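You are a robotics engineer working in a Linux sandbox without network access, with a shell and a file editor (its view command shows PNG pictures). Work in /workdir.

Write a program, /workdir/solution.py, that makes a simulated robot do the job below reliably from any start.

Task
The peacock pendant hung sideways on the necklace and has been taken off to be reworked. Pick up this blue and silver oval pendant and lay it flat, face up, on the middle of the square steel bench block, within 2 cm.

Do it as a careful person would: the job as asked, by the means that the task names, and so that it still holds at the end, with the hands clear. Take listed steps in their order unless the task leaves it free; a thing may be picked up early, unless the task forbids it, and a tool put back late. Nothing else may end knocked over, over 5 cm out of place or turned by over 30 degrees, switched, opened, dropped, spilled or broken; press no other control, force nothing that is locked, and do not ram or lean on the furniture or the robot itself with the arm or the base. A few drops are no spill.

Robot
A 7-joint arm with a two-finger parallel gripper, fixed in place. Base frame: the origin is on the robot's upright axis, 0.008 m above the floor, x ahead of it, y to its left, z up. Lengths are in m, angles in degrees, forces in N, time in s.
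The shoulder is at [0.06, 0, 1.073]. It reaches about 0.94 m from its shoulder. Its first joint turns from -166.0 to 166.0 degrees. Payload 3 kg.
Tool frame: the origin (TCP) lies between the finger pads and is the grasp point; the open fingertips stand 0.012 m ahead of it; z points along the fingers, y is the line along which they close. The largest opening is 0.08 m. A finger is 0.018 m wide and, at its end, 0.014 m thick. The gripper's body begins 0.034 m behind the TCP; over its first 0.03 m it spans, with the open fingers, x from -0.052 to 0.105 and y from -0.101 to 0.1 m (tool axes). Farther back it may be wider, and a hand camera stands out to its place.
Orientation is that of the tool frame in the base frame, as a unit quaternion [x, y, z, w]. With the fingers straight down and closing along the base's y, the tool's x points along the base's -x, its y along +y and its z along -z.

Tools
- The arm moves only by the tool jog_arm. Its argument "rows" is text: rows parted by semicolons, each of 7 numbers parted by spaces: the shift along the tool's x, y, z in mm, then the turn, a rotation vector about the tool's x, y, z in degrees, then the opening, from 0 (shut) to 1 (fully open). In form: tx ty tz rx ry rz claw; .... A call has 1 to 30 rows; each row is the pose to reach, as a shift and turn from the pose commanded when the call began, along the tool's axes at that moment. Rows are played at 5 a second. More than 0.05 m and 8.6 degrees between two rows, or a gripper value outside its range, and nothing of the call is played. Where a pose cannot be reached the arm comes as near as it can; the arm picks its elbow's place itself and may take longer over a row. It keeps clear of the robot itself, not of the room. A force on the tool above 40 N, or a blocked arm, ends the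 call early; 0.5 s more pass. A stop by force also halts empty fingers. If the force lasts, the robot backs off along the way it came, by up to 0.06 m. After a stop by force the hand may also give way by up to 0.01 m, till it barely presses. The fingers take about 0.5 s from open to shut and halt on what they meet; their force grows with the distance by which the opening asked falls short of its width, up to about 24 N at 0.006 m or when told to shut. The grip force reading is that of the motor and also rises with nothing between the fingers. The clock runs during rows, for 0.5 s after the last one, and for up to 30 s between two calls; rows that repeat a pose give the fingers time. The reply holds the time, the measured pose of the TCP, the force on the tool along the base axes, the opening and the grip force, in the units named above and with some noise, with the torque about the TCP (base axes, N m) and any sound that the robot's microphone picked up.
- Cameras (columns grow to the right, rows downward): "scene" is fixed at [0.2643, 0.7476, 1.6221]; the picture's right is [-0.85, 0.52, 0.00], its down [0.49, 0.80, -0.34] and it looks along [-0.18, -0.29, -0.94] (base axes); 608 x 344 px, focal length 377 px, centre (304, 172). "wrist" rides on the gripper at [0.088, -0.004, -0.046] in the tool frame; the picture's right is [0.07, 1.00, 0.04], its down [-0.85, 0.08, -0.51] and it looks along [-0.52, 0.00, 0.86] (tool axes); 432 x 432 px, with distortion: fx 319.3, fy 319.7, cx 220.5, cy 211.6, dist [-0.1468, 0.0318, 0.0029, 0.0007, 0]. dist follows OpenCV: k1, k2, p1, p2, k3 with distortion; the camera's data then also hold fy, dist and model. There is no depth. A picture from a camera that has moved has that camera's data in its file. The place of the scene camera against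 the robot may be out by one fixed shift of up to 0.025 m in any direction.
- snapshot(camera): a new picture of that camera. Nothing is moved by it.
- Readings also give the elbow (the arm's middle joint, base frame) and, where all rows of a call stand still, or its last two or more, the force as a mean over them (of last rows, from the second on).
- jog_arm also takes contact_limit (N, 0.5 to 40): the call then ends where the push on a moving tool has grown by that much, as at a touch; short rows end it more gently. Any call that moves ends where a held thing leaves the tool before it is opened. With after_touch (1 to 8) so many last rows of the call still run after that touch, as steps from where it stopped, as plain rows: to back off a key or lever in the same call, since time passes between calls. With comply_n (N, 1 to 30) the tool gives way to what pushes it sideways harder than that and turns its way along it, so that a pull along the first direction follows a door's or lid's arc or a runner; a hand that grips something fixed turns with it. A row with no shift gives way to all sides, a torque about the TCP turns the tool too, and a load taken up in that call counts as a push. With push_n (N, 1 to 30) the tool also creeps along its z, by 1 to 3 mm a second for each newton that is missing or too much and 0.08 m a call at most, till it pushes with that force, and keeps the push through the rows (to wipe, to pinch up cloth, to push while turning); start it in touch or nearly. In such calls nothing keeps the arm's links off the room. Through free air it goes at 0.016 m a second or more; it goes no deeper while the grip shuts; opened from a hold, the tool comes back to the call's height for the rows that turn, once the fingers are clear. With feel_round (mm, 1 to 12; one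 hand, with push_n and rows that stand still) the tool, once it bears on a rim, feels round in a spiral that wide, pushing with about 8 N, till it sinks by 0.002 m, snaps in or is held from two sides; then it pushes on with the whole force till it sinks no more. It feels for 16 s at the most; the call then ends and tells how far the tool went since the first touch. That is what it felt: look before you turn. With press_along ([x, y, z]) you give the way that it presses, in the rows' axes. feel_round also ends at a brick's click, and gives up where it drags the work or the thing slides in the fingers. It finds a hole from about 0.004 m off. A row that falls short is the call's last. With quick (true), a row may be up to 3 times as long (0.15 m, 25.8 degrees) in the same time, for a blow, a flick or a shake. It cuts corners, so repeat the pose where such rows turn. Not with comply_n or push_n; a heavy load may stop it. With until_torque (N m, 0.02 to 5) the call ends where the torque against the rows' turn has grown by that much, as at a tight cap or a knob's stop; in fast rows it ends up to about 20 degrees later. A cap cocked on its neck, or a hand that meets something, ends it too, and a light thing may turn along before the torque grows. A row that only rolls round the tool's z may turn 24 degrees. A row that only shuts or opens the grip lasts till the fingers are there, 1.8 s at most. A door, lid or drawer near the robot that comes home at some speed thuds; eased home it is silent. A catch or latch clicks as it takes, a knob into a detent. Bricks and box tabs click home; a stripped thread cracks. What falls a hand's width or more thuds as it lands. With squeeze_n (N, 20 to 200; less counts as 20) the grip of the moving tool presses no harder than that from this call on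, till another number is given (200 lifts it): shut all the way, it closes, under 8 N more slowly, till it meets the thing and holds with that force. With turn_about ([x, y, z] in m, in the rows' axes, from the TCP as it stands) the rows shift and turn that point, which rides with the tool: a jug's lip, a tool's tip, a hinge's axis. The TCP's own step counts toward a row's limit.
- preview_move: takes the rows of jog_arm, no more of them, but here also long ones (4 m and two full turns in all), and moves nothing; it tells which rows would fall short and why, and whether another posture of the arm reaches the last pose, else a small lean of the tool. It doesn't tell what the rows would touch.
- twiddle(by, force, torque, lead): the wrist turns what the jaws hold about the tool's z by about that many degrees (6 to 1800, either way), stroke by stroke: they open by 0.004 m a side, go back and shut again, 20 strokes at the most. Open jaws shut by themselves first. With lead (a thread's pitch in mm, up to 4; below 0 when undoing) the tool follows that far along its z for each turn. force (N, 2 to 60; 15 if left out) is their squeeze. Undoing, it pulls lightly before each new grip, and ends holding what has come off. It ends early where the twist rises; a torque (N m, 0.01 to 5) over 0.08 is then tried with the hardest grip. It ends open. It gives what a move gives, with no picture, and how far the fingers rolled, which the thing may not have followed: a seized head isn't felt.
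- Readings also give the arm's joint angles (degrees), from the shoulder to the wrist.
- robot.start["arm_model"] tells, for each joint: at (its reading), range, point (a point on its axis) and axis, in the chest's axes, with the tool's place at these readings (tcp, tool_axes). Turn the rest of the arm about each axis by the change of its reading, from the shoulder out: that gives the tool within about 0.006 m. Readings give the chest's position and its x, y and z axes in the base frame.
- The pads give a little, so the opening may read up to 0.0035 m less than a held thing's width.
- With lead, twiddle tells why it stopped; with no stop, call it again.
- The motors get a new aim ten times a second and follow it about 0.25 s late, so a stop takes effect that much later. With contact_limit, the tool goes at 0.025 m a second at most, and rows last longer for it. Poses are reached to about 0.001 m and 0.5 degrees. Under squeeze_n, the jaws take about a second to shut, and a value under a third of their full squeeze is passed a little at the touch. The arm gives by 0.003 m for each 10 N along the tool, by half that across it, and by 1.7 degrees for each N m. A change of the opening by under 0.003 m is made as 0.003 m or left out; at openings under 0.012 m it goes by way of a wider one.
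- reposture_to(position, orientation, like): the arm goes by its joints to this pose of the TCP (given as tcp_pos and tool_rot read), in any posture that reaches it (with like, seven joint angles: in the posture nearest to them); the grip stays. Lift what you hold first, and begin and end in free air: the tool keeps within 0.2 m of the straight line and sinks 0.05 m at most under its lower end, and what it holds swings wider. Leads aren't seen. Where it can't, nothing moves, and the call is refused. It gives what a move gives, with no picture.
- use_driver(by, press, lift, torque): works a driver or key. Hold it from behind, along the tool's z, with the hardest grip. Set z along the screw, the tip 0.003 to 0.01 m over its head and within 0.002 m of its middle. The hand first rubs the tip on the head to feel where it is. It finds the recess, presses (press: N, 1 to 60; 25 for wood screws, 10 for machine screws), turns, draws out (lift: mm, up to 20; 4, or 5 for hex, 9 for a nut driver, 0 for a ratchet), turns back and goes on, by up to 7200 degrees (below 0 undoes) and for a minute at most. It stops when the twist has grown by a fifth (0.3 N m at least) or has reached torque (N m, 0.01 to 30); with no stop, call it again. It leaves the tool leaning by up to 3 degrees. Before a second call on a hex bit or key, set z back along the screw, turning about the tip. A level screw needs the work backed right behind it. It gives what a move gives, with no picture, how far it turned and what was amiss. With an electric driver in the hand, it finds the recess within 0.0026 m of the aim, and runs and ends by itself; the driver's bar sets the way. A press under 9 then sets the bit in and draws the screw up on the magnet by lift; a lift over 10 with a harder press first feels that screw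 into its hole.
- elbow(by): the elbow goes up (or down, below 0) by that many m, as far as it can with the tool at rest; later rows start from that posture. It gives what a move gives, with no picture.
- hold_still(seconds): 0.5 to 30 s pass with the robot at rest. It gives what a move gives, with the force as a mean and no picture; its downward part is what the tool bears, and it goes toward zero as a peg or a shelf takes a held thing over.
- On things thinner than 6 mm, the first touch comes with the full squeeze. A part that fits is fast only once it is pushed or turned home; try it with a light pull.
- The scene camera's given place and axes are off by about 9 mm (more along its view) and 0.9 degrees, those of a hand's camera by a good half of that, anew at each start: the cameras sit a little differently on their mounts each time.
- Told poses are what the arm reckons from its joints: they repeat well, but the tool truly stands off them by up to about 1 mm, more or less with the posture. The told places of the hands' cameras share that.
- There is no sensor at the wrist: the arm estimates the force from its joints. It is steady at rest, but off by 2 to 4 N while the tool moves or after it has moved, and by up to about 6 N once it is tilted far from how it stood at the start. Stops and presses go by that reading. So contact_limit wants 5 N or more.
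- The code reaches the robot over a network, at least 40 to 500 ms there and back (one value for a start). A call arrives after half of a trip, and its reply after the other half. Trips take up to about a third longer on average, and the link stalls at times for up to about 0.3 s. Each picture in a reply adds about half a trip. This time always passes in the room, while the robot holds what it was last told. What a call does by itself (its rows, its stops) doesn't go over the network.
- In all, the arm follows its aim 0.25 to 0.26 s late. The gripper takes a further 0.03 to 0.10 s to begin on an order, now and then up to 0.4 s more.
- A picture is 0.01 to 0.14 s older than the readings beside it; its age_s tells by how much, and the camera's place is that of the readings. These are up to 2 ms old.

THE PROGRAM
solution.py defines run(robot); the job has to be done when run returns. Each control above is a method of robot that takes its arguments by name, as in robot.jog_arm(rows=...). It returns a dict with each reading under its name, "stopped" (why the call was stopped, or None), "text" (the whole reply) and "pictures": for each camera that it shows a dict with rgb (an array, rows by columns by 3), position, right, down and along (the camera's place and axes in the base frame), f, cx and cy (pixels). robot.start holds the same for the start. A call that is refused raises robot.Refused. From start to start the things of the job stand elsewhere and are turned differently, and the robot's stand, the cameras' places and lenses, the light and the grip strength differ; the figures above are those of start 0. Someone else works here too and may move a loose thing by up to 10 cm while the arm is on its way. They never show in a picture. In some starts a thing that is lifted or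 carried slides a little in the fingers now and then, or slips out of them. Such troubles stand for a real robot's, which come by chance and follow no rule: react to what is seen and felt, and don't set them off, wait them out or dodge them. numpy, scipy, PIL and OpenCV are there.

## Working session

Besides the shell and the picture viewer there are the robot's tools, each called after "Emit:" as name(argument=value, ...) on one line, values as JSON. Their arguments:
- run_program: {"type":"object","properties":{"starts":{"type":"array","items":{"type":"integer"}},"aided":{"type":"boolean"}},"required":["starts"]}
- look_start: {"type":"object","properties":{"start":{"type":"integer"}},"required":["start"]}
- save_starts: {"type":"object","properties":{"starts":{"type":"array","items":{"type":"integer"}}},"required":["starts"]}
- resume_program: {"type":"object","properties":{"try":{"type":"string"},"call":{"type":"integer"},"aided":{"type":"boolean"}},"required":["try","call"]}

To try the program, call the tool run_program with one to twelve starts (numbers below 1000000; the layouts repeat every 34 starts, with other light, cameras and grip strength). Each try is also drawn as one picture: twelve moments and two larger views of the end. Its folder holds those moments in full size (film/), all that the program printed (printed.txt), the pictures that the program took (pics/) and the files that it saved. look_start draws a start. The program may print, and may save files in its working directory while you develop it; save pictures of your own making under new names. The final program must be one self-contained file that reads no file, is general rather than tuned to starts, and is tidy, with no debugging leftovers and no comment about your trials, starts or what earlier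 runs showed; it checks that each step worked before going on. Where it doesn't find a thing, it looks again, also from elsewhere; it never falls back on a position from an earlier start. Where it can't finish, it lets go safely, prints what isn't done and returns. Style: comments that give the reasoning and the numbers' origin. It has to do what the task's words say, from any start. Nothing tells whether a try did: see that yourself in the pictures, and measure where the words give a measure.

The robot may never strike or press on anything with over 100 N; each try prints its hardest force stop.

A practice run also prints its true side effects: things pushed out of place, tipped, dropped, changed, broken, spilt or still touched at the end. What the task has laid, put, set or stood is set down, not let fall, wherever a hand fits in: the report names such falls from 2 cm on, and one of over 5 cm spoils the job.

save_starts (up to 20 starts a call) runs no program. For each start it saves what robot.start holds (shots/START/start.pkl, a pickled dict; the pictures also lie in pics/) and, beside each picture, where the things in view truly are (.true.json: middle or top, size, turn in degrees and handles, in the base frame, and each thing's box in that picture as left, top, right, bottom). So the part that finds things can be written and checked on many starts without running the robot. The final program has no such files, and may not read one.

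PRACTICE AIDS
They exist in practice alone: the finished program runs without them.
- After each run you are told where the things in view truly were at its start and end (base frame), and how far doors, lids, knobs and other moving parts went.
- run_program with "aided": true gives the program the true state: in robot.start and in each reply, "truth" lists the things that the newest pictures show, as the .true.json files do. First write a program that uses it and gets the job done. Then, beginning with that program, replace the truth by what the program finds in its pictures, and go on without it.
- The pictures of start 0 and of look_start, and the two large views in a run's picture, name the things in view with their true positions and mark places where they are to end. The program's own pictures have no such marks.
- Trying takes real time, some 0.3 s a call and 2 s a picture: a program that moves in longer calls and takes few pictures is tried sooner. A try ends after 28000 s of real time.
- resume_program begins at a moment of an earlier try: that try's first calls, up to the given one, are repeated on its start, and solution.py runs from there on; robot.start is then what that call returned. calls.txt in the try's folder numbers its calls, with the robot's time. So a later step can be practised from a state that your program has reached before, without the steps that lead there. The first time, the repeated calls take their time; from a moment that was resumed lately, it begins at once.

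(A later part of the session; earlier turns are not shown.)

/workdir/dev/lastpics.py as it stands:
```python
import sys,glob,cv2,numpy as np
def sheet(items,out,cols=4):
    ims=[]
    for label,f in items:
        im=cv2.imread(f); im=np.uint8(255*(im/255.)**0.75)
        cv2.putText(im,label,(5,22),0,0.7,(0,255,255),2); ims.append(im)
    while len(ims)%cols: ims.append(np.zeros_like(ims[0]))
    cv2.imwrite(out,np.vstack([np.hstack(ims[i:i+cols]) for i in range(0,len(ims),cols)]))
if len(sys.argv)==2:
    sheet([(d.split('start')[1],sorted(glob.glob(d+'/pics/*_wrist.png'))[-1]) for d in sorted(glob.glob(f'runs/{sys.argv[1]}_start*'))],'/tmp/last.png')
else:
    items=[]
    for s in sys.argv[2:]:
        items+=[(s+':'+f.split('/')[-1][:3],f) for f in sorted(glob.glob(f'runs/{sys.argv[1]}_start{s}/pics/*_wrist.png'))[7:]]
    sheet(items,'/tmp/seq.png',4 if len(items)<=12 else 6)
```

Emit:
run_program(starts=[431,432,433,434,435,436,437,438,439,440,441])

```text
start 431: the program ran to its end; ended at 50 s after 33 calls; force stops 0; side effects: none; picture: runs/046_start431/film.png
truly, at the start (base frame, m): peacock pendant middle [0.396, 0.427, 0.769], turned 71.0 degrees; bench block face top [0.406, 0.694, 0.782], turned -61.0 degrees
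truly, at the end (base frame, m): peacock pendant middle [0.407, 0.693, 0.788], turned 152.0 degrees; bench block face top [0.406, 0.694, 0.782], turned -61.0 degrees; turquoise bead middle [0.432, 0.611, 0.767], turned -28.0 degrees; steel bench block middle [0.406, 0.694, 0.773], turned -55.0 degrees; copper disc middle [0.323, 0.73, 0.764], turned -22.0 degrees; carnelian bead middle [0.512, 0.616, 0.767], turned -92.0 degrees; copper disc middle [0.362, 0.746, 0.764], turned 4.0 degrees; copper disc middle [0.377, 0.777, 0.764], turned -78.0 degrees; flat-nose pliers handle middle [0.577, 0.546, 0.768], turned to -0.0 degrees (shut 17.0, open 0.0); flat-nose pliers middle [0.605, 0.528, 0.767], turned 44.0 degrees; digital caliper middle [0.466, 0.828, 0.768], turned -27.0 degrees; chasing hammer middle [0.294, 0.804, 0.776], turned 66.0 degrees; caliper slide middle [0.447, 0.851, 0.77], slid to 0.022 (shut 0.0, open 0.1); howlite bead middle [0.612, 0.727, 0.771], turned 83.0 degrees; chain-nose pliers middle [0.658, 0.415, 0.768], turned -98.0 degrees; tiger eye bead middle [0.63, 0.724, 0.773], turned 36.0 degrees
truly, parts that move: flat-nose pliers handle turns from 17 (shut) to 0 (open) degrees: -0 at the start, -0 to -0 on the way, -0 at the end; chain-nose pliers handle turns from 17 (shut) to 0 (open) degrees: -0 at the start, -0 to -0 on the way, -0 at the end; caliper slide slides from 0 (shut) to 100 (open) mm: 22 at the start, 22 to 22 on the way, 22 at the end; large jump ring end turns from 0 (shut) to 35 (open) degrees: 0 at the start, 0 to 0 on the way, 0 at the end; large jump ring end turns from 0 (shut) to 35 (open) degrees: -0 at the start, -0 to -0 on the way, -0 at the end
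Done: the pendant lies face up on the middle of the bench block.

start 432: the program ran to its end; ended at 50 s after 33 calls; force stops 0; side effects: none; picture: runs/046_start432/film.png
truly, at the start (base frame, m): peacock pendant middle [0.458, 0.385, 0.775], turned -142.0 degrees; bench block face top [0.417, 0.677, 0.789], turned -53.0 degrees; copper disc middle [0.306, 0.701, 0.77], turned -96.0 degrees; steel bench block middle [0.417, 0.677, 0.779], turned -47.0 degrees; turquoise bead middle [0.487, 0.628, 0.773], turned 17.0 degrees; copper disc middle [0.333, 0.774, 0.77], turned -13.0 degrees; flat-nose pliers middle [0.598, 0.505, 0.774], turned -19.0 degrees; copper disc middle [0.433, 0.771, 0.77], turned -59.0 degrees; flat-nose pliers handle middle [0.602, 0.538, 0.774], turned to -0.0 degrees (shut 17.0, open 0.0); carnelian bead middle [0.559, 0.691, 0.773], turned -10.0 degrees
truly, at the end (base frame, m): peacock pendant middle [0.417, 0.676, 0.794], turned 150.0 degrees; bench block face top [0.417, 0.677, 0.789], turned -53.0 degrees; steel bench block middle [0.417, 0.677, 0.779], turned -47.0 degrees; turquoise bead middle [0.487, 0.628, 0.773], turned 17.0 degrees; copper disc middle [0.306, 0.701, 0.77], turned -96.0 degrees; flat-nose pliers middle [0.598, 0.505, 0.774], turned -19.0 degrees; copper disc middle [0.333, 0.774, 0.77], turned -13.0 degrees; copper disc middle [0.433, 0.771, 0.77], turned -59.0 degrees; flat-nose pliers handle middle [0.602, 0.538, 0.774], turned to -0.0 degrees (shut 17.0, open 0.0); carnelian bead middle [0.559, 0.691, 0.773], turned -10.0 degrees; digital caliper middle [0.498, 0.792, 0.774], turned -71.0 degrees; caliper slide middle [0.5, 0.823, 0.776], slid to 0.022 (shut 0.0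, open 0.1); chasing hammer middle [0.359, 0.813, 0.782], turned 71.0 degrees; tiger eye bead middle [0.652, 0.75, 0.779], turned 20.0 degrees; stone bead link middle [0.69, 0.686, 0.778], turned -17.0 degrees; tiger eye bead middle [0.679, 0.735, 0.779], turned 114.0 degrees
truly, parts that move: flat-nose pliers handle turns from 17 (shut) to 0 (open) degrees: -0 at the start, -0 to -0 on the way, -0 at the end; caliper slide slides from 0 (shut) to 100 (open) mm: 22 at the start, 22 to 22 on the way, 22 at the end; chain-nose pliers handle turns from 17 (shut) to 0 (open) degrees: -0 at the start, -0 to -0 on the way, -0 at the end; bead box lid turns from 0 (shut) to 105 (open) degrees: 105 at the start, 105 to 105 on the way, 105 at the end; white task lamp switch turns from 0 (shut) to 60 (open) degrees: 60 at the start, 60 to 60 on the way, 60 at the end; large jump ring end turns from 0 (shut) to 35 (open) degrees: 0 at the start, 0 to 0 on the way, 0 at the end; large jump ring end turns from 0 (shut) to 35 (open) degrees: -0 at the start, -0 to -0 on the way, -0 at the end; large jump ring end turns from 0 (shut) to 35 (open) degrees: 0 at the start, 0 to 0 on the way, 0 at the end
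Done: the pendant lies face up on the middle of the bench block.

start 433: the program ran to its end; ended at 47 s after 33 calls; force stops 0; side effects: none; picture: runs/046_start433/film.png
truly, at the start (base frame, m): peacock pendant middle [0.461, 0.384, 0.772], turned -21.0 degrees; bench block face top [0.373, 0.617, 0.785], turned -34.0 degrees; flat-nose pliers handle middle [0.506, 0.486, 0.77], turned to -0.0 degrees (shut 17.0, open 0.0); turquoise bead middle [0.447, 0.576, 0.77], turned 34.0 degrees; steel bench block middle [0.373, 0.617, 0.775], turned -28.0 degrees; flat-nose pliers middle [0.539, 0.477, 0.77], turned 62.0 degrees; copper disc middle [0.268, 0.675, 0.767], turned -102.0 degrees; carnelian bead middle [0.499, 0.67, 0.77], turned -68.0 degrees; chain-nose pliers middle [0.617, 0.302, 0.77], turned -10.0 degrees; chain-nose pliers handle middle [0.615, 0.338, 0.77], turned to -0.0 degrees (shut 17.0, open 0.0); copper disc middle [0.392, 0.707, 0.767], turned -66.0 degrees; howlite bead middle [0.567, 0.653, 0.774], turned -18.0 degrees; copper disc middle [0.293, 0.738, 0.767], turned -55.0 degrees; howlite bead middle [0.597, 0.643, 0.774], turned 76.0 degrees; howlite bead middle [0.587, 0.663, 0.774], turned 29.0 degrees; tiger eye bead middle [0.615, 0.638, 0.776], turned 29.0 degrees
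truly, at the end (base frame, m): peacock pendant middle [0.375, 0.617, 0.791], turned -27.0 degrees; bench block face top [0.373, 0.617, 0.785], turned -34.0 degrees; steel bench block middle [0.373, 0.617, 0.775], turned -28.0 degrees; turquoise bead middle [0.447, 0.576, 0.77], turned 34.0 degrees; copper disc middle [0.268, 0.675, 0.767], turned -102.0 degrees; flat-nose pliers handle middle [0.506, 0.486, 0.77], turned to -0.0 degrees (shut 17.0, open 0.0); copper disc middle [0.392, 0.707, 0.767], turned -66.0 degrees; copper disc middle [0.293, 0.738, 0.767], turned -55.0 degrees; flat-nose pliers middle [0.539, 0.477, 0.77], turned 62.0 degrees; carnelian bead middle [0.499, 0.67, 0.77], turned -68.0 degrees; howlite bead middle [0.567, 0.653, 0.774], turned -18.0 degrees; howlite bead middle [0.573, 0.669, 0.774], turned 123.0 degrees; digital caliper middle [0.441, 0.781, 0.77], turned -34.0 degrees; howlite bead middle [0.587, 0.663, 0.774], turned 29.0 degrees; howlite bead middle [0.597, 0.643, 0.774], turned 76.0 degrees; ear wire middle [0.608, 0.605, 0.77], turned -10.0 degrees
truly, parts that move: flat-nose pliers handle turns from 17 (shut) to 0 (open) degrees: -0 at the start, -0 to -0 on the way, -0 at the end; chain-nose pliers handle turns from 17 (shut) to 0 (open) degrees: -0 at the start, -0 to -0 on the way, -0 at the end; caliper slide slides from 0 (shut) to 100 (open) mm: 22 at the start, 22 to 22 on the way, 22 at the end
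Done: the pendant lies face up on the middle of the bench block.

start 434: the program ran to its end; ended at 55 s after 38 calls; force stops 0; side effects: none; picture: runs/046_start434/film.png
truly, at the start (base frame, m): peacock pendant middle [0.339, 0.35, 0.776], turned -98.0 degrees; bench block face top [0.332, 0.718, 0.789], turned -57.0 degrees; copper disc middle [0.241, 0.703, 0.771], turned 9.0 degrees
truly, at the end (base frame, m): peacock pendant middle [0.332, 0.719, 0.795], turned -24.0 degrees; bench block face top [0.332, 0.718, 0.789], turned -57.0 degrees; turquoise bead middle [0.39, 0.578, 0.774], turned 13.0 degrees; copper disc middle [0.241, 0.703, 0.771], turned 9.0 degrees; steel bench block middle [0.332, 0.718, 0.779], turned -51.0 degrees; carnelian bead middle [0.423, 0.694, 0.774], turned -7.0 degrees; copper disc middle [0.319, 0.77, 0.771], turned -39.0 degrees; flat-nose pliers handle middle [0.494, 0.577, 0.774], turned to -0.0 degrees (shut 17.0, open 0.0); copper disc middle [0.252, 0.797, 0.771], turned -4.0 degrees; flat-nose pliers middle [0.524, 0.557, 0.774], turned 45.0 degrees; caliper slide middle [0.343, 0.821, 0.776], slid to 0.022 (shut 0.0, open 0.1); digital caliper middle [0.367, 0.803, 0.774], turned -13.0 degrees; howlite bead middle [0.542, 0.786, 0.778], turned 77.0 degrees; chain-nose pliers middle [0.63, 0.47, 0.775], turned -23.0 degrees; tiger eye bead middle [0.56, 0.781, 0.78], turned 30.0 degrees; chain-nose pliers handle middle [0.636, 0.507, 0.775], turned to -0.0 degrees (shut 17.0, open 0.0)
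truly, parts that move: flat-nose pliers handle turns from 17 (shut) to 0 (open) degrees: -0 at the start, -0 to -0 on the way, -0 at the end; chain-nose pliers handle turns from 17 (shut) to 0 (open) degrees: -0 at the start, -0 to -0 on the way, -0 at the end; caliper slide slides from 0 (shut) to 100 (open) mm: 22 at the start, 22 to 22 on the way, 22 at the end; large jump ring end turns from 0 (shut) to 35 (open) degrees: -0 at the start, -0 to -0 on the way, -0 at the end
Done: the pendant lies face up on the middle of the bench block.

start 435: the program ran to its end; ended at 53 s after 33 calls; force stops 0; side effects: none; picture: runs/046_start435/film.png
truly, at the start (base frame, m): peacock pendant middle [0.119, 0.574, 0.756], turned 42.0 degrees; bench block face top [0.377, 0.704, 0.769], turned -37.0 degrees; copper disc middle [0.302, 0.684, 0.751], turned -55.0 degrees; turquoise bead middle [0.419, 0.579, 0.754], turned 8.0 degrees; steel bench block middle [0.377, 0.704, 0.76], turned -31.0 degrees; copper disc middle [0.307, 0.784, 0.751], turned -4.0 degrees; flat-nose pliers middle [0.506, 0.527, 0.754], turned 19.0 degrees; flat-nose pliers handle middle [0.488, 0.555, 0.755], turned to -0.0 degrees (shut 17.0, open 0.0)
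truly, at the end (base frame, m): peacock pendant middle [0.376, 0.706, 0.775], turned -23.0 degrees; bench block face top [0.377, 0.704, 0.769], turned -37.0 degrees; turquoise bead middle [0.419, 0.579, 0.754], turned 8.0 degrees; copper disc middle [0.302, 0.684, 0.751], turned -55.0 degrees; steel bench block middle [0.377, 0.704, 0.76], turned -31.0 degrees; flat-nose pliers handle middle [0.488, 0.555, 0.755], turned to -0.0 degrees (shut 17.0, open 0.0); flat-nose pliers middle [0.506, 0.527, 0.754], turned 19.0 degrees; carnelian bead middle [0.494, 0.642, 0.754], turned -97.0 degrees; copper disc middle [0.307, 0.784, 0.751], turned -4.0 degrees; copper disc middle [0.434, 0.77, 0.751], turned 0.0 degrees; caliper slide middle [0.426, 0.863, 0.757], slid to 0.022 (shut 0.0, open 0.1); chasing hammer middle [0.296, 0.832, 0.763], turned 74.0 degrees; digital caliper middle [0.456, 0.855, 0.755], turned 9.0 degrees; tiger eye bead middle [0.64, 0.779, 0.76], turned 124.0 degrees
truly, parts that move: flat-nose pliers handle turns from 17 (shut) to 0 (open) degrees: -0 at the start, -0 to -0 on the way, -0 at the end; caliper slide slides from 0 (shut) to 100 (open) mm: 22 at the start, 22 to 22 on the way, 22 at the end; chain-nose pliers handle turns from 17 (shut) to 0 (open) degrees: -0 at the start, -0 to -0 on the way, -0 at the end; bead box lid turns from 0 (shut) to 105 (open) degrees: 105 at the start, 105 to 105 on the way, 105 at the end; large jump ring end turns from 0 (shut) to 35 (open) degrees: 0 at the start, 0 to 0 on the way, 0 at the end; large jump ring end turns from 0 (shut) to 35 (open) degrees: -0 at the start, -0 to -0 on the way, -0 at the end; large jump ring end turns from 0 (shut) to 35 (open) degrees: -0 at the start, -0 to -0 on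 the way, -0 at the end
Done: the pendant lies face up on the middle of the bench block.

start 436: the program ran to its end; ended at 59 s after 33 calls; force stops 0; side effects: none; picture: runs/046_start436/film.png
truly, at the start (base frame, m): peacock pendant middle [0.18, 0.641, 0.767], turned 111.0 degrees; bench block face top [0.33, 0.668, 0.78], turned -40.0 degrees
truly, at the end (base frame, m): peacock pendant middle [0.328, 0.669, 0.786], turned 161.0 degrees; bench block face top [0.33, 0.668, 0.78], turned -40.0 degrees; steel bench block middle [0.33, 0.668, 0.77], turned -34.0 degrees; turquoise bead middle [0.386, 0.633, 0.765], turned 28.0 degrees; copper disc middle [0.28, 0.722, 0.762], turned -23.0 degrees; carnelian bead middle [0.45, 0.635, 0.765], turned -45.0 degrees; copper disc middle [0.341, 0.729, 0.762], turned -86.0 degrees; flat-nose pliers handle middle [0.473, 0.522, 0.766], turned to -0.0 degrees (shut 17.0, open 0.0); copper disc middle [0.256, 0.782, 0.762], turned -7.0 degrees; flat-nose pliers middle [0.51, 0.528, 0.766], turned 88.0 degrees; ear wire middle [0.543, 0.697, 0.765], turned -27.0 degrees; howlite bead middle [0.518, 0.755, 0.769], turned -35.0 degrees; ear wire middle [0.562, 0.685, 0.765], turned -41.0 degrees; digital caliper middle [0.413, 0.827, 0.765], turned -28.0 degrees; caliper slide middle [0.394, 0.851, 0.767], slid to 0.022 (shut 0.0, open 0.1); howlite bead middle [0.544, 0.736, 0.769], turned 59.0 degrees
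truly, parts that move: flat-nose pliers handle turns from 17 (shut) to 0 (open) degrees: -0 at the start, -0 to -0 on the way, -0 at the end; caliper slide slides from 0 (shut) to 100 (open) mm: 22 at the start, 22 to 22 on the way, 22 at the end; chain-nose pliers handle turns from 17 (shut) to 0 (open) degrees: -0 at the start, -0 to -0 on the way, -0 at the end; large jump ring end turns from 0 (shut) to 35 (open) degrees: 0 at the start, 0 to 0 on the way, 0 at the end
Done: the pendant lies face up on the middle of the bench block.

start 437: the program ran to its end; ended at 69 s after 45 calls; force stops 0; side effects: none; picture: runs/046_start437/film.png
truly, at the start (base frame, m): peacock pendant middle [0.559, 0.33, 0.771], turned 56.0 degrees; bench block face top [0.432, 0.632, 0.785], turned -57.0 degrees; stone bead link middle [0.745, 0.209, 0.77], turned 156.0 degrees; round pendant blank middle [0.816, 0.162, 0.767], turned -48.0 degrees
truly, at the end (base frame, m): peacock pendant middle [0.431, 0.632, 0.79], turned 150.0 degrees; bench block face top [0.432, 0.632, 0.785], turned -57.0 degrees; turquoise bead middle [0.46, 0.482, 0.77], turned -21.0 degrees; steel bench block middle [0.432, 0.632, 0.775], turned -51.0 degrees; copper disc middle [0.306, 0.646, 0.766], turned -51.0 degrees; copper disc middle [0.359, 0.676, 0.766], turned -107.0 degrees; flat-nose pliers handle middle [0.538, 0.481, 0.77], turned to -0.0 degrees (shut 17.0, open 0.0); carnelian bead middle [0.534, 0.593, 0.77], turned -59.0 degrees; flat-nose pliers middle [0.555, 0.45, 0.77], turned 16.0 degrees; copper disc middle [0.415, 0.702, 0.766], turned -57.0 degrees; caliper slide middle [0.491, 0.752, 0.772], slid to 0.022 (shut 0.0, open 0.1); digital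 caliper middle [0.515, 0.733, 0.77], turned -13.0 degrees; stone bead link middle [0.678, 0.591, 0.774], turned -68.0 degrees; ear wire middle [0.673, 0.652, 0.77], turned -71.0 degrees; chain-nose pliers middle [0.677, 0.356, 0.77], turned -95.0 degrees; chasing hammer middle [0.373, 0.828, 0.778], turned 17.0 degrees
truly, parts that move: flat-nose pliers handle turns from 17 (shut) to 0 (open) degrees: -0 at the start, -0 to -0 on the way, -0 at the end; chain-nose pliers handle turns from 17 (shut) to 0 (open) degrees: -0 at the start, -0 to -0 on the way, -0 at the end; caliper slide slides from 0 (shut) to 100 (open) mm: 22 at the start, 22 to 22 on the way, 22 at the end; bead box catch turns from 0 (shut) to 30 (open) degrees: -0 at the start, -0 to -0 on the way, -0 at the end; bead box lid turns from 0 (shut) to 105 (open) degrees: 105 at the start, 105 to 105 on the way, 105 at the end; white task lamp switch turns from 0 (shut) to 60 (open) degrees: 60 at the start, 60 to 60 on the way, 60 at the end
Done: the pendant lies face up on the middle of the bench block.

start 438: the program ran to its end; ended at 65 s after 45 calls; force stops 0; side effects: none; picture: runs/046_start438/film.png
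truly, at the start (base frame, m): peacock pendant middle [0.161, 0.494, 0.769], turned 22.0 degrees; bench block face top [0.415, 0.615, 0.782], turned -58.0 degrees; turquoise bead middle [0.435, 0.529, 0.767], turned 22.0 degrees; flat-nose pliers middle [0.57, 0.454, 0.768], turned 23.0 degrees; flat-nose pliers handle middle [0.549, 0.483, 0.768], turned to -0.0 degrees (shut 17.0, open 0.0); steel bench block middle [0.415, 0.615, 0.773], turned -52.0 degrees; carnelian bead middle [0.492, 0.637, 0.767], turned -47.0 degrees; stone bead link middle [0.641, 0.563, 0.771], turned -39.0 degrees; chain-nose pliers middle [0.675, 0.245, 0.768], turned -75.0 degrees; copper disc middle [0.423, 0.693, 0.764], turned -50.0 degrees; copper disc middle [0.305, 0.695, 0.764], turned -102.0 degrees; copper disc middle [0.376, 0.711, 0.764], turned -13.0 degrees; tiger eye bead middle [0.648, 0.614, 0.773], turned 92.0 degrees; tiger eye bead middle [0.629, 0.638, 0.773], turned -2.0 degrees; chain-nose pliers handle middle [0.709, 0.263, 0.768], turned to -0.0 degrees (shut 17.0, open 0.0); howlite bead middle [0.617, 0.652, 0.771], turned 45.0 degrees
truly, at the end (base frame, m): peacock pendant middle [0.414, 0.616, 0.788], turned -31.0 degrees; bench block face top [0.415, 0.615, 0.782], turned -58.0 degrees; turquoise bead middle [0.435, 0.529, 0.767], turned 22.0 degrees; steel bench block middle [0.415, 0.615, 0.773], turned -52.0 degrees; carnelian bead middle [0.492, 0.637, 0.767], turned -47.0 degrees; copper disc middle [0.305, 0.695, 0.764], turned -102.0 degrees; copper disc middle [0.423, 0.693, 0.764], turned -50.0 degrees; flat-nose pliers handle middle [0.549, 0.483, 0.768], turned to -0.0 degrees (shut 17.0, open 0.0); copper disc middle [0.376, 0.711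, 0.764], turned -13.0 degrees; flat-nose pliers middle [0.57, 0.454, 0.768], turned 23.0 degrees; chasing hammer middle [0.266, 0.764, 0.776], turned 22.0 degrees; stone bead link middle [0.641, 0.563, 0.771], turned -39.0 degrees; howlite bead middle [0.617, 0.652, 0.771], turned 45.0 degrees; digital caliper middle [0.487, 0.768, 0.768], turned -50.0 degrees; tiger eye bead middle [0.629, 0.638, 0.773], turned -2.0 degrees; stone bead link middle [0.652, 0.573, 0.771], turned -64.0 degrees
truly, parts that move: flat-nose pliers handle turns from 17 (shut) to 0 (open) degrees: -0 at the start, -0 to -0 on the way, -0 at the end; chain-nose pliers handle turns from 17 (shut) to 0 (open) degrees: -0 at the start, -0 to -0 on the way, -0 at the end; caliper slide slides from 0 (shut) to 100 (open) mm: 22 at the start, 22 to 22 on the way, 22 at the end; bead box lid turns from 0 (shut) to 105 (open) degrees: 105 at the start, 105 to 105 on the way, 105 at the end; bead box catch turns from 0 (shut) to 30 (open) degrees: -0 at the start, -0 to -0 on the way, -0 at the end; large jump ring end turns from 0 (shut) to 35 (open) degrees: 0 at the start, 0 to 0 on the way, 0 at the end; large jump ring end turns from 0 (shut) to 35 (open) degrees: -0 at the start, -0 to -0 on the way, -0 at the end; large jump ring end turns from 0 (shut) to 35 (open) degrees: -0 at the start, -0 to -0 on the way, -0 at the end
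Done: the pendant lies face up on the middle of the bench block.

start 439: the program ran to its end; ended at 55 s after 33 calls; force stops 0; side effects: none; picture: runs/046_start439/film.png
truly, at the start (base frame, m): peacock pendant middle [0.153, 0.642, 0.756], turned -115.0 degrees; bench block face top [0.367, 0.647, 0.77], turned -49.0 degrees
truly, at the end (base frame, m): peacock pendant middle [0.366, 0.647, 0.775], turned -25.0 degrees; bench block face top [0.367, 0.647, 0.77], turned -49.0 degrees; steel bench block middle [0.367, 0.647, 0.76], turned -43.0 degrees; copper disc middle [0.313, 0.717, 0.751], turned -28.0 degrees; copper disc middle [0.372, 0.736, 0.751], turned -37.0 degrees; copper disc middle [0.412, 0.734, 0.751], turned -59.0 degrees; caliper slide middle [0.429, 0.799, 0.757], slid to 0.022 (shut 0.0, open 0.1); digital caliper middle [0.448, 0.775, 0.755], turned -28.0 degrees; chasing hammer middle [0.247, 0.811, 0.763], turned 30.0 degrees; bead box lid middle [0.66, 0.77, 0.839], turned to 105.0 degrees (shut 0.0, open 105.0); bead organiser box middle [0.674, 0.69, 0.764], turned 11.0 degrees; chain-nose pliers middle [0.65, 0.296, 0.755], turned -84.0 degrees
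truly, parts that move: flat-nose pliers handle turns from 17 (shut) to 0 (open) degrees: -0 at the start, -0 to -0 on the way, -0 at the end; caliper slide slides from 0 (shut) to 100 (open) mm: 22 at the start, 22 to 22 on the way, 22 at the end; bead box lid turns from 0 (shut) to 105 (open) degrees: 105 at the start, 105 to 105 on the way, 105 at the end; chain-nose pliers handle turns from 17 (shut) to 0 (open) degrees: -0 at the start, -0 to -0 on the way, -0 at the end; white task lamp switch turns from 0 (shut) to 60 (open) degrees: 60 at the start, 60 to 60 on the way, 60 at the end; white task lamp post turns from 0 (shut) to 60 (open) degrees: 0 at the start, 0 to 0 on the way, 0 at the end
Done: the pendant lies face up on the middle of the bench block.

start 440: the program ran to its end; ended at 70 s after 38 calls; force stops 0; side effects: none; picture: runs/046_start440/film.png
truly, at the start (base frame, m): peacock pendant middle [0.398, 0.28, 0.77], turned 13.0 degrees; bench block face top [0.394, 0.634, 0.784], turned -57.0 degrees; chain-nose pliers middle [0.63, 0.244, 0.769], turned -48.0 degrees; chain-nose pliers handle middle [0.652, 0.277, 0.769], turned to -0.0 degrees (shut 17.0, open 0.0); flat-nose pliers handle middle [0.561, 0.45, 0.769], turned to -0.0 degrees (shut 17.0, open 0.0); flat-nose pliers middle [0.595, 0.449, 0.769], turned 75.0 degrees; stone bead link middle [0.714, 0.316, 0.769], turned 54.0 degrees; stone bead link middle [0.736, 0.203, 0.769], turned 136.0 degrees; wire-wrapped silk bead middle [0.736, 0.274, 0.77], turned -90.0 degrees; stone bead link middle [0.749, 0.218, 0.769], turned -52.0 degrees; round pendant blank middle [0.755, 0.141, 0.766], turned 128.0 degrees; wire-wrapped silk bead middle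 [0.778, 0.208, 0.77], turned -53.0 degrees; wire-wrapped silk bead middle [0.757, 0.353, 0.77], turned 3.0 degrees
truly, at the end (base frame, m): peacock pendant middle [0.394, 0.633, 0.789], turned -28.0 degrees; bench block face top [0.394, 0.634, 0.784], turned -57.0 degrees; turquoise bead middle [0.412, 0.524, 0.768], turned -16.0 degrees; copper disc middle [0.309, 0.624, 0.765], turned -40.0 degrees; steel bench block middle [0.394, 0.634, 0.774], turned -51.0 degrees; carnelian bead middle [0.483, 0.558, 0.768], turned -90.0 degrees; copper disc middle [0.386, 0.719, 0.765], turned -50.0 degrees; copper disc middle [0.345, 0.744, 0.765], turned -13.0 degrees; flat-nose pliers handle middle [0.561, 0.45, 0.769], turned to -0.0 degrees (shut 17.0, open 0.0); flat-nose pliers middle [0.595, 0.449, 0.769], turned 75.0 degrees; caliper slide middle [0.494, 0.798, 0.771], slid to 0.022 (shut 0.0, open 0.1); digital caliper middle [0.518, 0.779, 0.769], turned -14.0 degrees; stone bead link middle [0.659, 0.619, 0.773], turned -89.0 degrees; stone bead link middle [0.674, 0.617, 0.773], turned -114.0 degrees; chasing hammer middle [0.369, 0.823, 0.777], turned 49.0 degrees; turquoise bead middle [0.694, 0.598, 0.773], turned 89.0 degrees
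truly, parts that move: chain-nose pliers handle turns from 17 (shut) to 0 (open) degrees: -0 at the start, -0 to -0 on the way, -0 at the end; flat-nose pliers handle turns from 17 (shut) to 0 (open) degrees: -0 at the start, -0 to -0 on the way, -0 at the end; caliper slide slides from 0 (shut) to 100 (open) mm: 22 at the start, 22 to 22 on the way, 22 at the end; bead box lid turns from 0 (shut) to 105 (open) degrees: 105 at the start, 105 to 105 on the way, 105 at the end
Done: the pendant lies face up on the middle of the bench block.

start 441: the program ran to its end; ended at 63 s after 40 calls; force stops 0; side effects: none; picture: runs/046_start441/film.png
truly, at the start (base frame, m): peacock pendant middle [0.261, 0.579, 0.757], turned -112.0 degrees; bench block face top [0.351, 0.683, 0.77], turned -23.0 degrees; flat-nose pliers middle [0.55, 0.542, 0.756], turned 45.0 degrees; flat-nose pliers handle middle [0.521, 0.559, 0.756], turned to -0.0 degrees (shut 17.0, open 0.0); copper disc middle [0.225, 0.666, 0.752], turned -58.0 degrees; steel bench block middle [0.351, 0.683, 0.761], turned -17.0 degrees; chain-nose pliers middle [0.626, 0.369, 0.756], turned -77.0 degrees; chain-nose pliers handle middle [0.658, 0.384, 0.756], turned to -0.0 degrees (shut 17.0, open 0.0)
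truly, at the end (base frame, m): peacock pendant middle [0.35, 0.682, 0.776], turned 156.0 degrees; bench block face top [0.351, 0.683, 0.77], turned -23.0 degrees; turquoise bead middle [0.382, 0.592, 0.755], turned -16.0 degrees; steel bench block middle [0.351, 0.683, 0.761], turned -17.0 degrees; copper disc middle [0.225, 0.666, 0.752], turned -58.0 degrees; carnelian bead middle [0.424, 0.669, 0.755], turned -92.0 degrees; copper disc middle [0.267, 0.742, 0.752], turned -92.0 degrees; flat-nose pliers handle middle [0.521, 0.559, 0.756], turned to -0.0 degrees (shut 17.0, open 0.0); copper disc middle [0.358, 0.787, 0.752], turned 8.0 degrees; digital caliper middle [0.414, 0.802, 0.756], turned -54.0 degrees; caliper slide middle [0.407, 0.832, 0.758], slid to 0.022 (shut 0.0, open 0.1); stone bead link middle [0.579, 0.697, 0.76], turned -63.0 degrees; stone bead link middle [0.594, 0.702, 0.76], turned -88.0 degrees; turquoise bead middle [0.621, 0.694, 0.76], turned 115.0 degrees; turquoise bead middle [0.611, 0.723, 0.76], turned 21.0 degrees; tiger eye bead middle [0.606, 0.742, 0.761], turned 68.0 degrees
truly, parts that move: flat-nose pliers handle turns from 17 (shut) to 0 (open) degrees: -0 at the start, -0 to -0 on the way, -0 at the end; chain-nose pliers handle turns from 17 (shut) to 0 (open) degrees: -0 at the start, -0 to -0 on the way, -0 at the end; caliper slide slides from 0 (shut) to 100 (open) mm: 22 at the start, 22 to 22 on the way, 22 at the end
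Done: the pendant lies face up on the middle of the bench block.
```

```bash
cd /workdir && ls runs/045_start424/pics/*.png | wc -l && python dev/lastpics.py 045 424 && python -c "
import cv2
im=cv2.imread('/tmp/seq.png'); print(im.shape); cv2.imwrite('/tmp/seq.png',cv2.resize(im,None,fx=0.7,fy=0.7,interpolation=cv2.INTER_AREA))"; cat dev/trace.py; cat dev/mkexp.py; cat dev/e22.py
```

```text
49
(3024, 2592, 3)


# ---- development tracing (not part of the final program)
import pickle as _pk, time as _time
_LOG=open('log.txt','w'); _VIEWS=[]
np.set_printoptions(precision=4,suppress=True,linewidth=200)
def _s(x):
    if isinstance(x,View): return 'V%d'%getattr(x,'n',-1)
    if isinstance(x,(float,np.floating)): return '%.4g'%x
    if isinstance(x,(tuple,list)): return '('+','.join(_s(y) for y in x[:6])+')'
    if hasattr(x,'__dataclass_fields__'): return type(x).__name__+_s(list(x.__dict__.values()))
    if isinstance(x,(Job,Arm)): return ''
    return str(x)
def _wrap(owner,name):
    f=owner[name] if isinstance(owner,dict) else getattr(owner,name)
    def g(*a,**k):
        r=f(*a,**k); extra=''
        if name=='look': r.n=len(_VIEWS); _VIEWS.append(dict(picture=r.picture,hidden=r.hidden,mount=a[0].mount,state=a[0].state))
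        if name in('play','take_posture'):
            s=a[0].state; a=(len(a[1]),); extra='t%.1f %s h%.0f w%.4f F%s %s %s'%(s['time'],s['tcp_pos'],_ARM[0].heading,s['gripper_width'],s['ft_force'],(s['stopped'] or '')[:60],'REACH' if 'out of reach' in s['text'] else '')
        print(name,_s(a) if name in('play','pendant_in','block_in','block_in_place') else '','->',_s(r),extra,file=_LOG,flush=True); return r
    if isinstance(owner,dict): owner[name]=g
    else: setattr(owner,name,g)
for _n in ('calibrate','plan_grasp','block_in_place','stone_side'): _wrap(globals(),_n)
for _n in ('play','look','take_posture'): _wrap(Arm,_n)
for _n in ('scene_hints','block_in','pendant_in','pick_up','carry_to_block','set_down','centred','stand_on_edge','lay_over'): _wrap(Job,_n)
_ARM=[]; _JOB=[]; _ji=Job.__init__
def _init(self,robot): _ji(self,robot); _ARM.append(self.arm); _JOB.append(self)
Job.__init__=_init
_run=run
def run(robot):
    try: _run(robot)
    finally: _pk.dump(dict(views=_VIEWS,bench=_JOB[0].bench,mount=_ARM[0].mount,block=_JOB[0].block and _JOB[0].block.__dict__),open('views.pkl','wb'))
import sys,pickle
run,body=sys.argv[1:3]
d=pickle.load(open('runs/'+run+'/views.pkl','rb')); b=d['block']
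head='''
def setup(robot):
    robot.start['pictures']=dict(robot.start.get('pictures') or {}); robot.start['pictures'].update(robot.snapshot(camera='scene')['pictures'])
    job=Job(robot); job.bench=%r; job.arm.mount=np.array(%r); job.block=Block(np.array(%r),%r,%r); job.arm.opening=job.arm.width
    return job
'''%(float(d['bench']),d['mount'].tolist(),b['xy'].tolist(),float(b['heading']),float(b['top']))
open('solution.py','w').write(open('dev/main.py').read()+head+open(body).read()+open('dev/trace.py').read())
def run(robot):
    job=setup(robot); last=job.arm.position[:2]; print(job.arm.state['joint angles'])
    p=job.inspect(); print(job.arm.state['joint angles'])
    job.bring_to_block(p or job.locate_pendant(last)); job.withdraw()
```

View /tmp/seq.png

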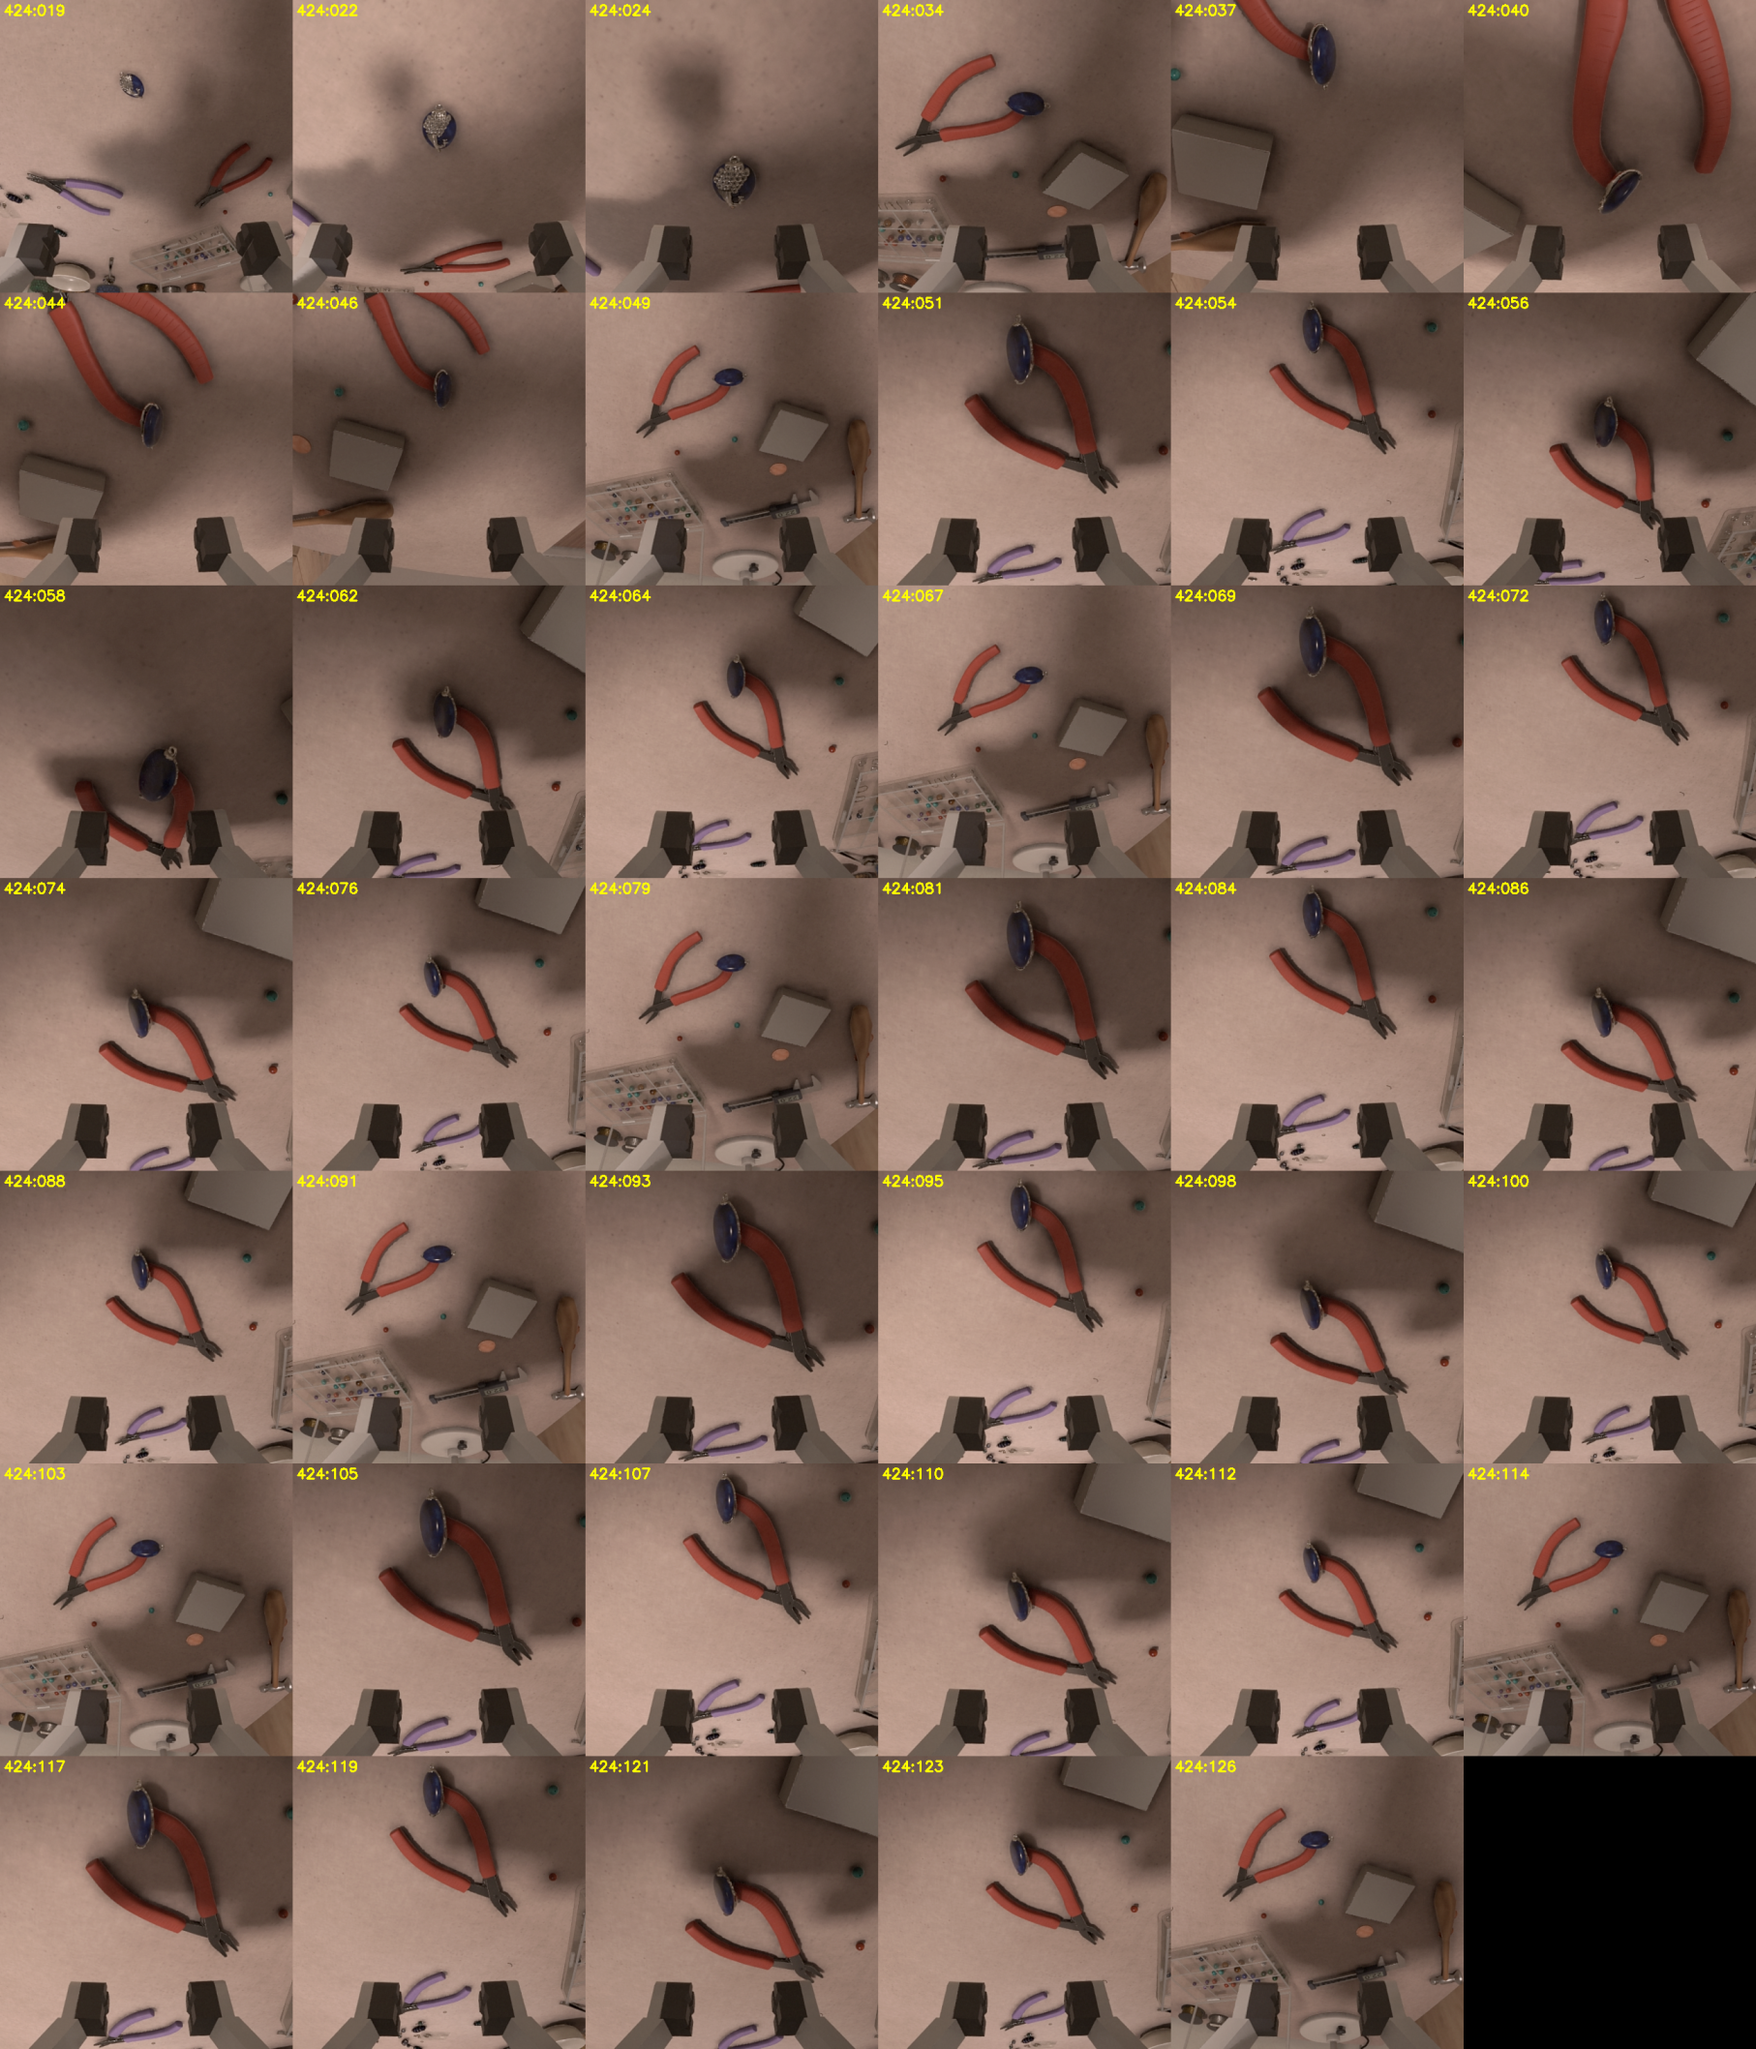

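```bash
cd /workdir && cat dev/main.py dev/trace.py > solution.py; cat dev/drop.py; cat dev/corpus.py; cat dev/summ.py; cat dev/pv.py
```

```text
# recovery practice: after the job, let the pendant fall near the block and recover it again
def run(robot):
    job=Job(robot); arm=job.arm
    rng=np.random.default_rng(int(abs(robot.start['tcp_pos'][0])*1e5)+SEED)
    def truth():
        for cam in ('wrist','scene'):
            T=robot.snapshot(camera=cam).get('truth') or []
            T=T if isinstance(T,list) else sum((v if isinstance(v,list) else [v] for v in T.values()),[])
            for t in T:
                if 'pendant' in str(t.get('name')) and 'centre' in t:
                    m=np.array(t['centre']); return np.round((m[:2]-job.block.xy)@unit([job.block.heading,job.block.heading+90]).T/MM).tolist(),'z%.0f tilt %s'%((m[2]-job.bench)/MM,t.get('tilt'))
    try:
        job.do()
        for k in range(N):
            p,g=job.line_up(job.inspect())
            if not (p and job.pick_up(p,g) and job.carry_to_block()):
                print('slipped by itself'); 
            else:
                a=rng.uniform(0,360); r=rng.uniform(*RANGE)*MM/np.abs(unit(a)).max()
                z=job.bench+TIP+CARRY_LIFT
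                arm.move(job.block.xy+r*unit(job.block.heading+a),z+0.005,lean=rng.choice([0,25]),roll=rng.choice([-12,0,12]))
                arm.opening=0.034; arm.play([((0,0,0),(0,0,0),0.034)]*2); arm.rise(0.02)
            print('DROP',k,file=_LOG); t0=arm.state['time']
            last=arm.position[:2]; p=job.inspect(); print(k,truth(),'seen',p and ('up' if p.face_up else 'DOWN'),end=' ')
            job.bring_to_block(p or job.locate_pendant(last))
            print('->',truth(),'%.0fs'%(arm.state['time']-t0))
    except GiveUp as e: print('GIVEUP',e)
    job.withdraw()
# all traced views in which pendant_in was called, with the block as then known and the logged result
import sys,pickle,re,glob,os,numpy as np
sys.path.insert(0,'/workdir/dev')
import main as M
def corpus(pat='*'):
    for r in sorted(glob.glob('/workdir/runs/%s/views.pkl'%pat)):
        r=os.path.dirname(r); d=pickle.load(open(r+'/views.pkl','rb'))
        if not d['block']: continue
        block=M.Block(**{k:d['block'][k] for k in('xy','heading','top')})
        for l in open(r+'/log.txt'):
            m=re.search(r'Block\(\[(.*?)\],(.*?),(.*?)\)',l)
            if m and l.startswith('block_in '): block=M.Block(np.array(m.group(1).split(),float),float(m.group(2)),block.top)
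            if l.startswith('pendant_in'):
                n=int(re.search(r'V(-?\d+)',l).group(1)); v=d['views'][n]
                m=re.search(r'Pendant\(\[(.*?)\],(.*?)\)',l)
                p=m and (np.array(m.group(1).split(),float),*map(float,m.group(2).split(',')))
                yield os.path.basename(r),n,M.View(v['picture'],d['mount'],v['hidden']),d['bench'],block,p
import sys,re,glob
for r in sorted(glob.glob('runs/%s_start*'%sys.argv[1]),key=lambda r:int(r.split('start')[1])):
    if len(sys.argv)>2 and r.split('start')[1] not in sys.argv[2:]: continue
    L=open(r+'/log.txt').read().split('\n'); out=[]
    for i,l in enumerate(L):
        if l.startswith('plan_grasp'): out.append('G'+l.split('Grasp')[1].strip())
        elif l.startswith('pendant_in'):
            m=re.search(r'Pendant\(\[(.*?)\],(.*?),(.*?),(.*?),(.*?)[,)]',l); v=re.search(r'V\d+',l).group(0)
            out.append(v+':'+('%.3f,%.3f,h%.0f,o%.2f,b%.2f'%(*map(float,m.group(1).split()),*map(float,m.groups()[2:])) if m else 'NONE'))
        elif l.startswith('pick_up'): out.append('pick:'+l.split('->')[1].strip()+' '+re.search(r'w0\.\d+',L[i-1]).group(0))
        elif l.startswith('carry'): out.append('carry:'+l.split('->')[1].strip()[0]+' '+[re.search(r'w-?0\.\d+',x).group(0) for x in L[:i] if x.startswith('play')][-1])
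        elif l.startswith('set_down'): out.append('set')
        elif l.startswith('stand_on'): out.append('EDGE:'+l.split('->')[1].strip())
        elif l.startswith('lay_over'): out.append('LAY')
        elif l.startswith('DROP'): out.append('\n  '+l)
        elif 'REACH' in l: out.append('REACH')
        elif l.startswith('block_in ') and 'None' in l: out.append('noblock')
        elif l.startswith('block_in_place') and 'False' in l: out.append('MOVEDBLOCK')
        elif l.startswith('calibrate') and 'None' in l: out.append('nocal')
        elif 'left the tool' in l: out.append('SLIP')
    print(r.split('start')[1],' '.join(out))
# python dev/pv.py RUN:V,V : candidates of the pendant finder and the pictures
import sys,pickle,numpy as np,cv2,re
sys.path.insert(0,'/workdir/dev')
import main as M
from main import *
out=[]
for a in sys.argv[1:]:
    run,ns=a.split(':'); d=pickle.load(open('runs/'+run+'/views.pkl','rb')); L=open('runs/'+run+'/log.txt').read()
    for n in ns.split(','):
        v=d['views'][int(n)]; V=M.View(v['picture'],d['mount'],v['hidden']); bench=d['bench']; block=Block(**d['block'])
        i=L.find('pendant_in (,V%s'%n); m=re.findall(r'Block\(\[(.*?)\],(.*?),(.*?)\)',L[:i])
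        if m: block=Block(np.array(m[-1][0].split(),float),float(m[-1][1]),block.top)
        im=np.uint8(255*np.clip(v['picture']['rgb']/np.percentile(v['picture']['rgb'],99),0,1)**0.8)[:,:,::-1].copy()
        im=cv2.resize(im,None,fx=1.2,fy=1.2)
        for ground, middle, span in ((bench, V.aim(bench), 0.12), (block.top, block.xy, BLOCK_SIDE)):
            for sc, xy, heading in guess_pendant(V, middle, span, ground, 2):
                p=fit_pendant(V,xy,heading,ground)
                e=np.abs((V.carried_to(p.xy,ground+RIM_HEIGHT,block.top+RIM_HEIGHT)-block.xy)@unit([block.heading,block.heading+90]).T).max()
                print(run[:3],n,'blk' if ground>bench else 'ben','g%.2f'%sc,np.round(p.xy,3),'h%.0f o%.2f b%.2f edge %.0f'%(p.heading,p.outline,p.blue,e/MM))
        cv2.putText(im,run[-6:]+' V'+n,(5,15),0,0.5,(0,255,255)); out.append(im)
while len(out)%3 and len(out)>3: out.append(np.zeros_like(out[0]))
cv2.imwrite('/tmp/c.png',np.vstack([np.hstack(out[i:i+3]) for i in range(0,len(out),3)]))
```

Emit:
run_program(starts=[424])

```text
start 424: the program ran to its end; ended at 153 s after 92 calls; force stops 0; side effects: none; picture: runs/047_start424/film.png
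truly, at the start (base frame, m): peacock pendant middle [0.394, 0.417, 0.769], turned -180.0 degrees; bench block face top [0.266, 0.711, 0.782], turned -47.0 degrees
truly, at the end (base frame, m): peacock pendant middle [0.265, 0.713, 0.788], turned 163.0 degrees; bench block face top [0.266, 0.711, 0.782], turned -47.0 degrees; steel bench block middle [0.266, 0.711, 0.773], turned -41.0 degrees; flat-nose pliers handle middle [0.359, 0.633, 0.768], turned to -0.0 degrees (shut 17.0, open 0.0); flat-nose pliers middle [0.387, 0.608, 0.768], turned 36.0 degrees; turquoise bead middle [0.335, 0.698, 0.767], turned -22.0 degrees; copper disc middle [0.299, 0.776, 0.764], turned -67.0 degrees; carnelian bead middle [0.415, 0.69, 0.767], turned 4.0 degrees; copper disc middle [0.175, 0.796, 0.764], turned 3.0 degrees; copper disc middle [0.182, 0.831, 0.764], turned -37.0 degrees; howlite bead middle [0.452, 0.766, 0.771], turned -5.0 degrees; caliper slide middle [0.313, 0.873, 0.77], slid to 0.022 (shut 0.0, open 0.1); howlite bead middle [0.469, 0.78, 0.771], turned 42.0 degrees; howlite bead middle [0.482, 0.763, 0.771], turned 89.0 degrees; digital caliper middle [0.341, 0.86, 0.768], turned -1.0 degrees; jasper bead middle [0.452, 0.805, 0.772], turned -5.0 degrees
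truly, parts that move: flat-nose pliers handle turns from 17 (shut) to 0 (open) degrees: -0 at the start, -0 to -0 on the way, -0 at the end; chain-nose pliers handle turns from 17 (shut) to 0 (open) degrees: -0 at the start, -0 to -0 on the way, -0 at the end; bead box catch turns from 0 (shut) to 30 (open) degrees: -0 at the start, -0 to -0 on the way, -0 at the end; caliper slide slides from 0 (shut) to 100 (open) mm: 22 at the start, 22 to 22 on the way, 22 at the end; bead box lid turns from 0 (shut) to 105 (open) degrees: 93.4 at the start, 93.4 to 93.4 on the way, 93.4 at the end; large jump ring end turns from 0 (shut) to 35 (open) degrees: 0 at the start, 0 to 0 on the way, -0 at the end
Done: the pendant lies face up on the middle of the bench block.
```

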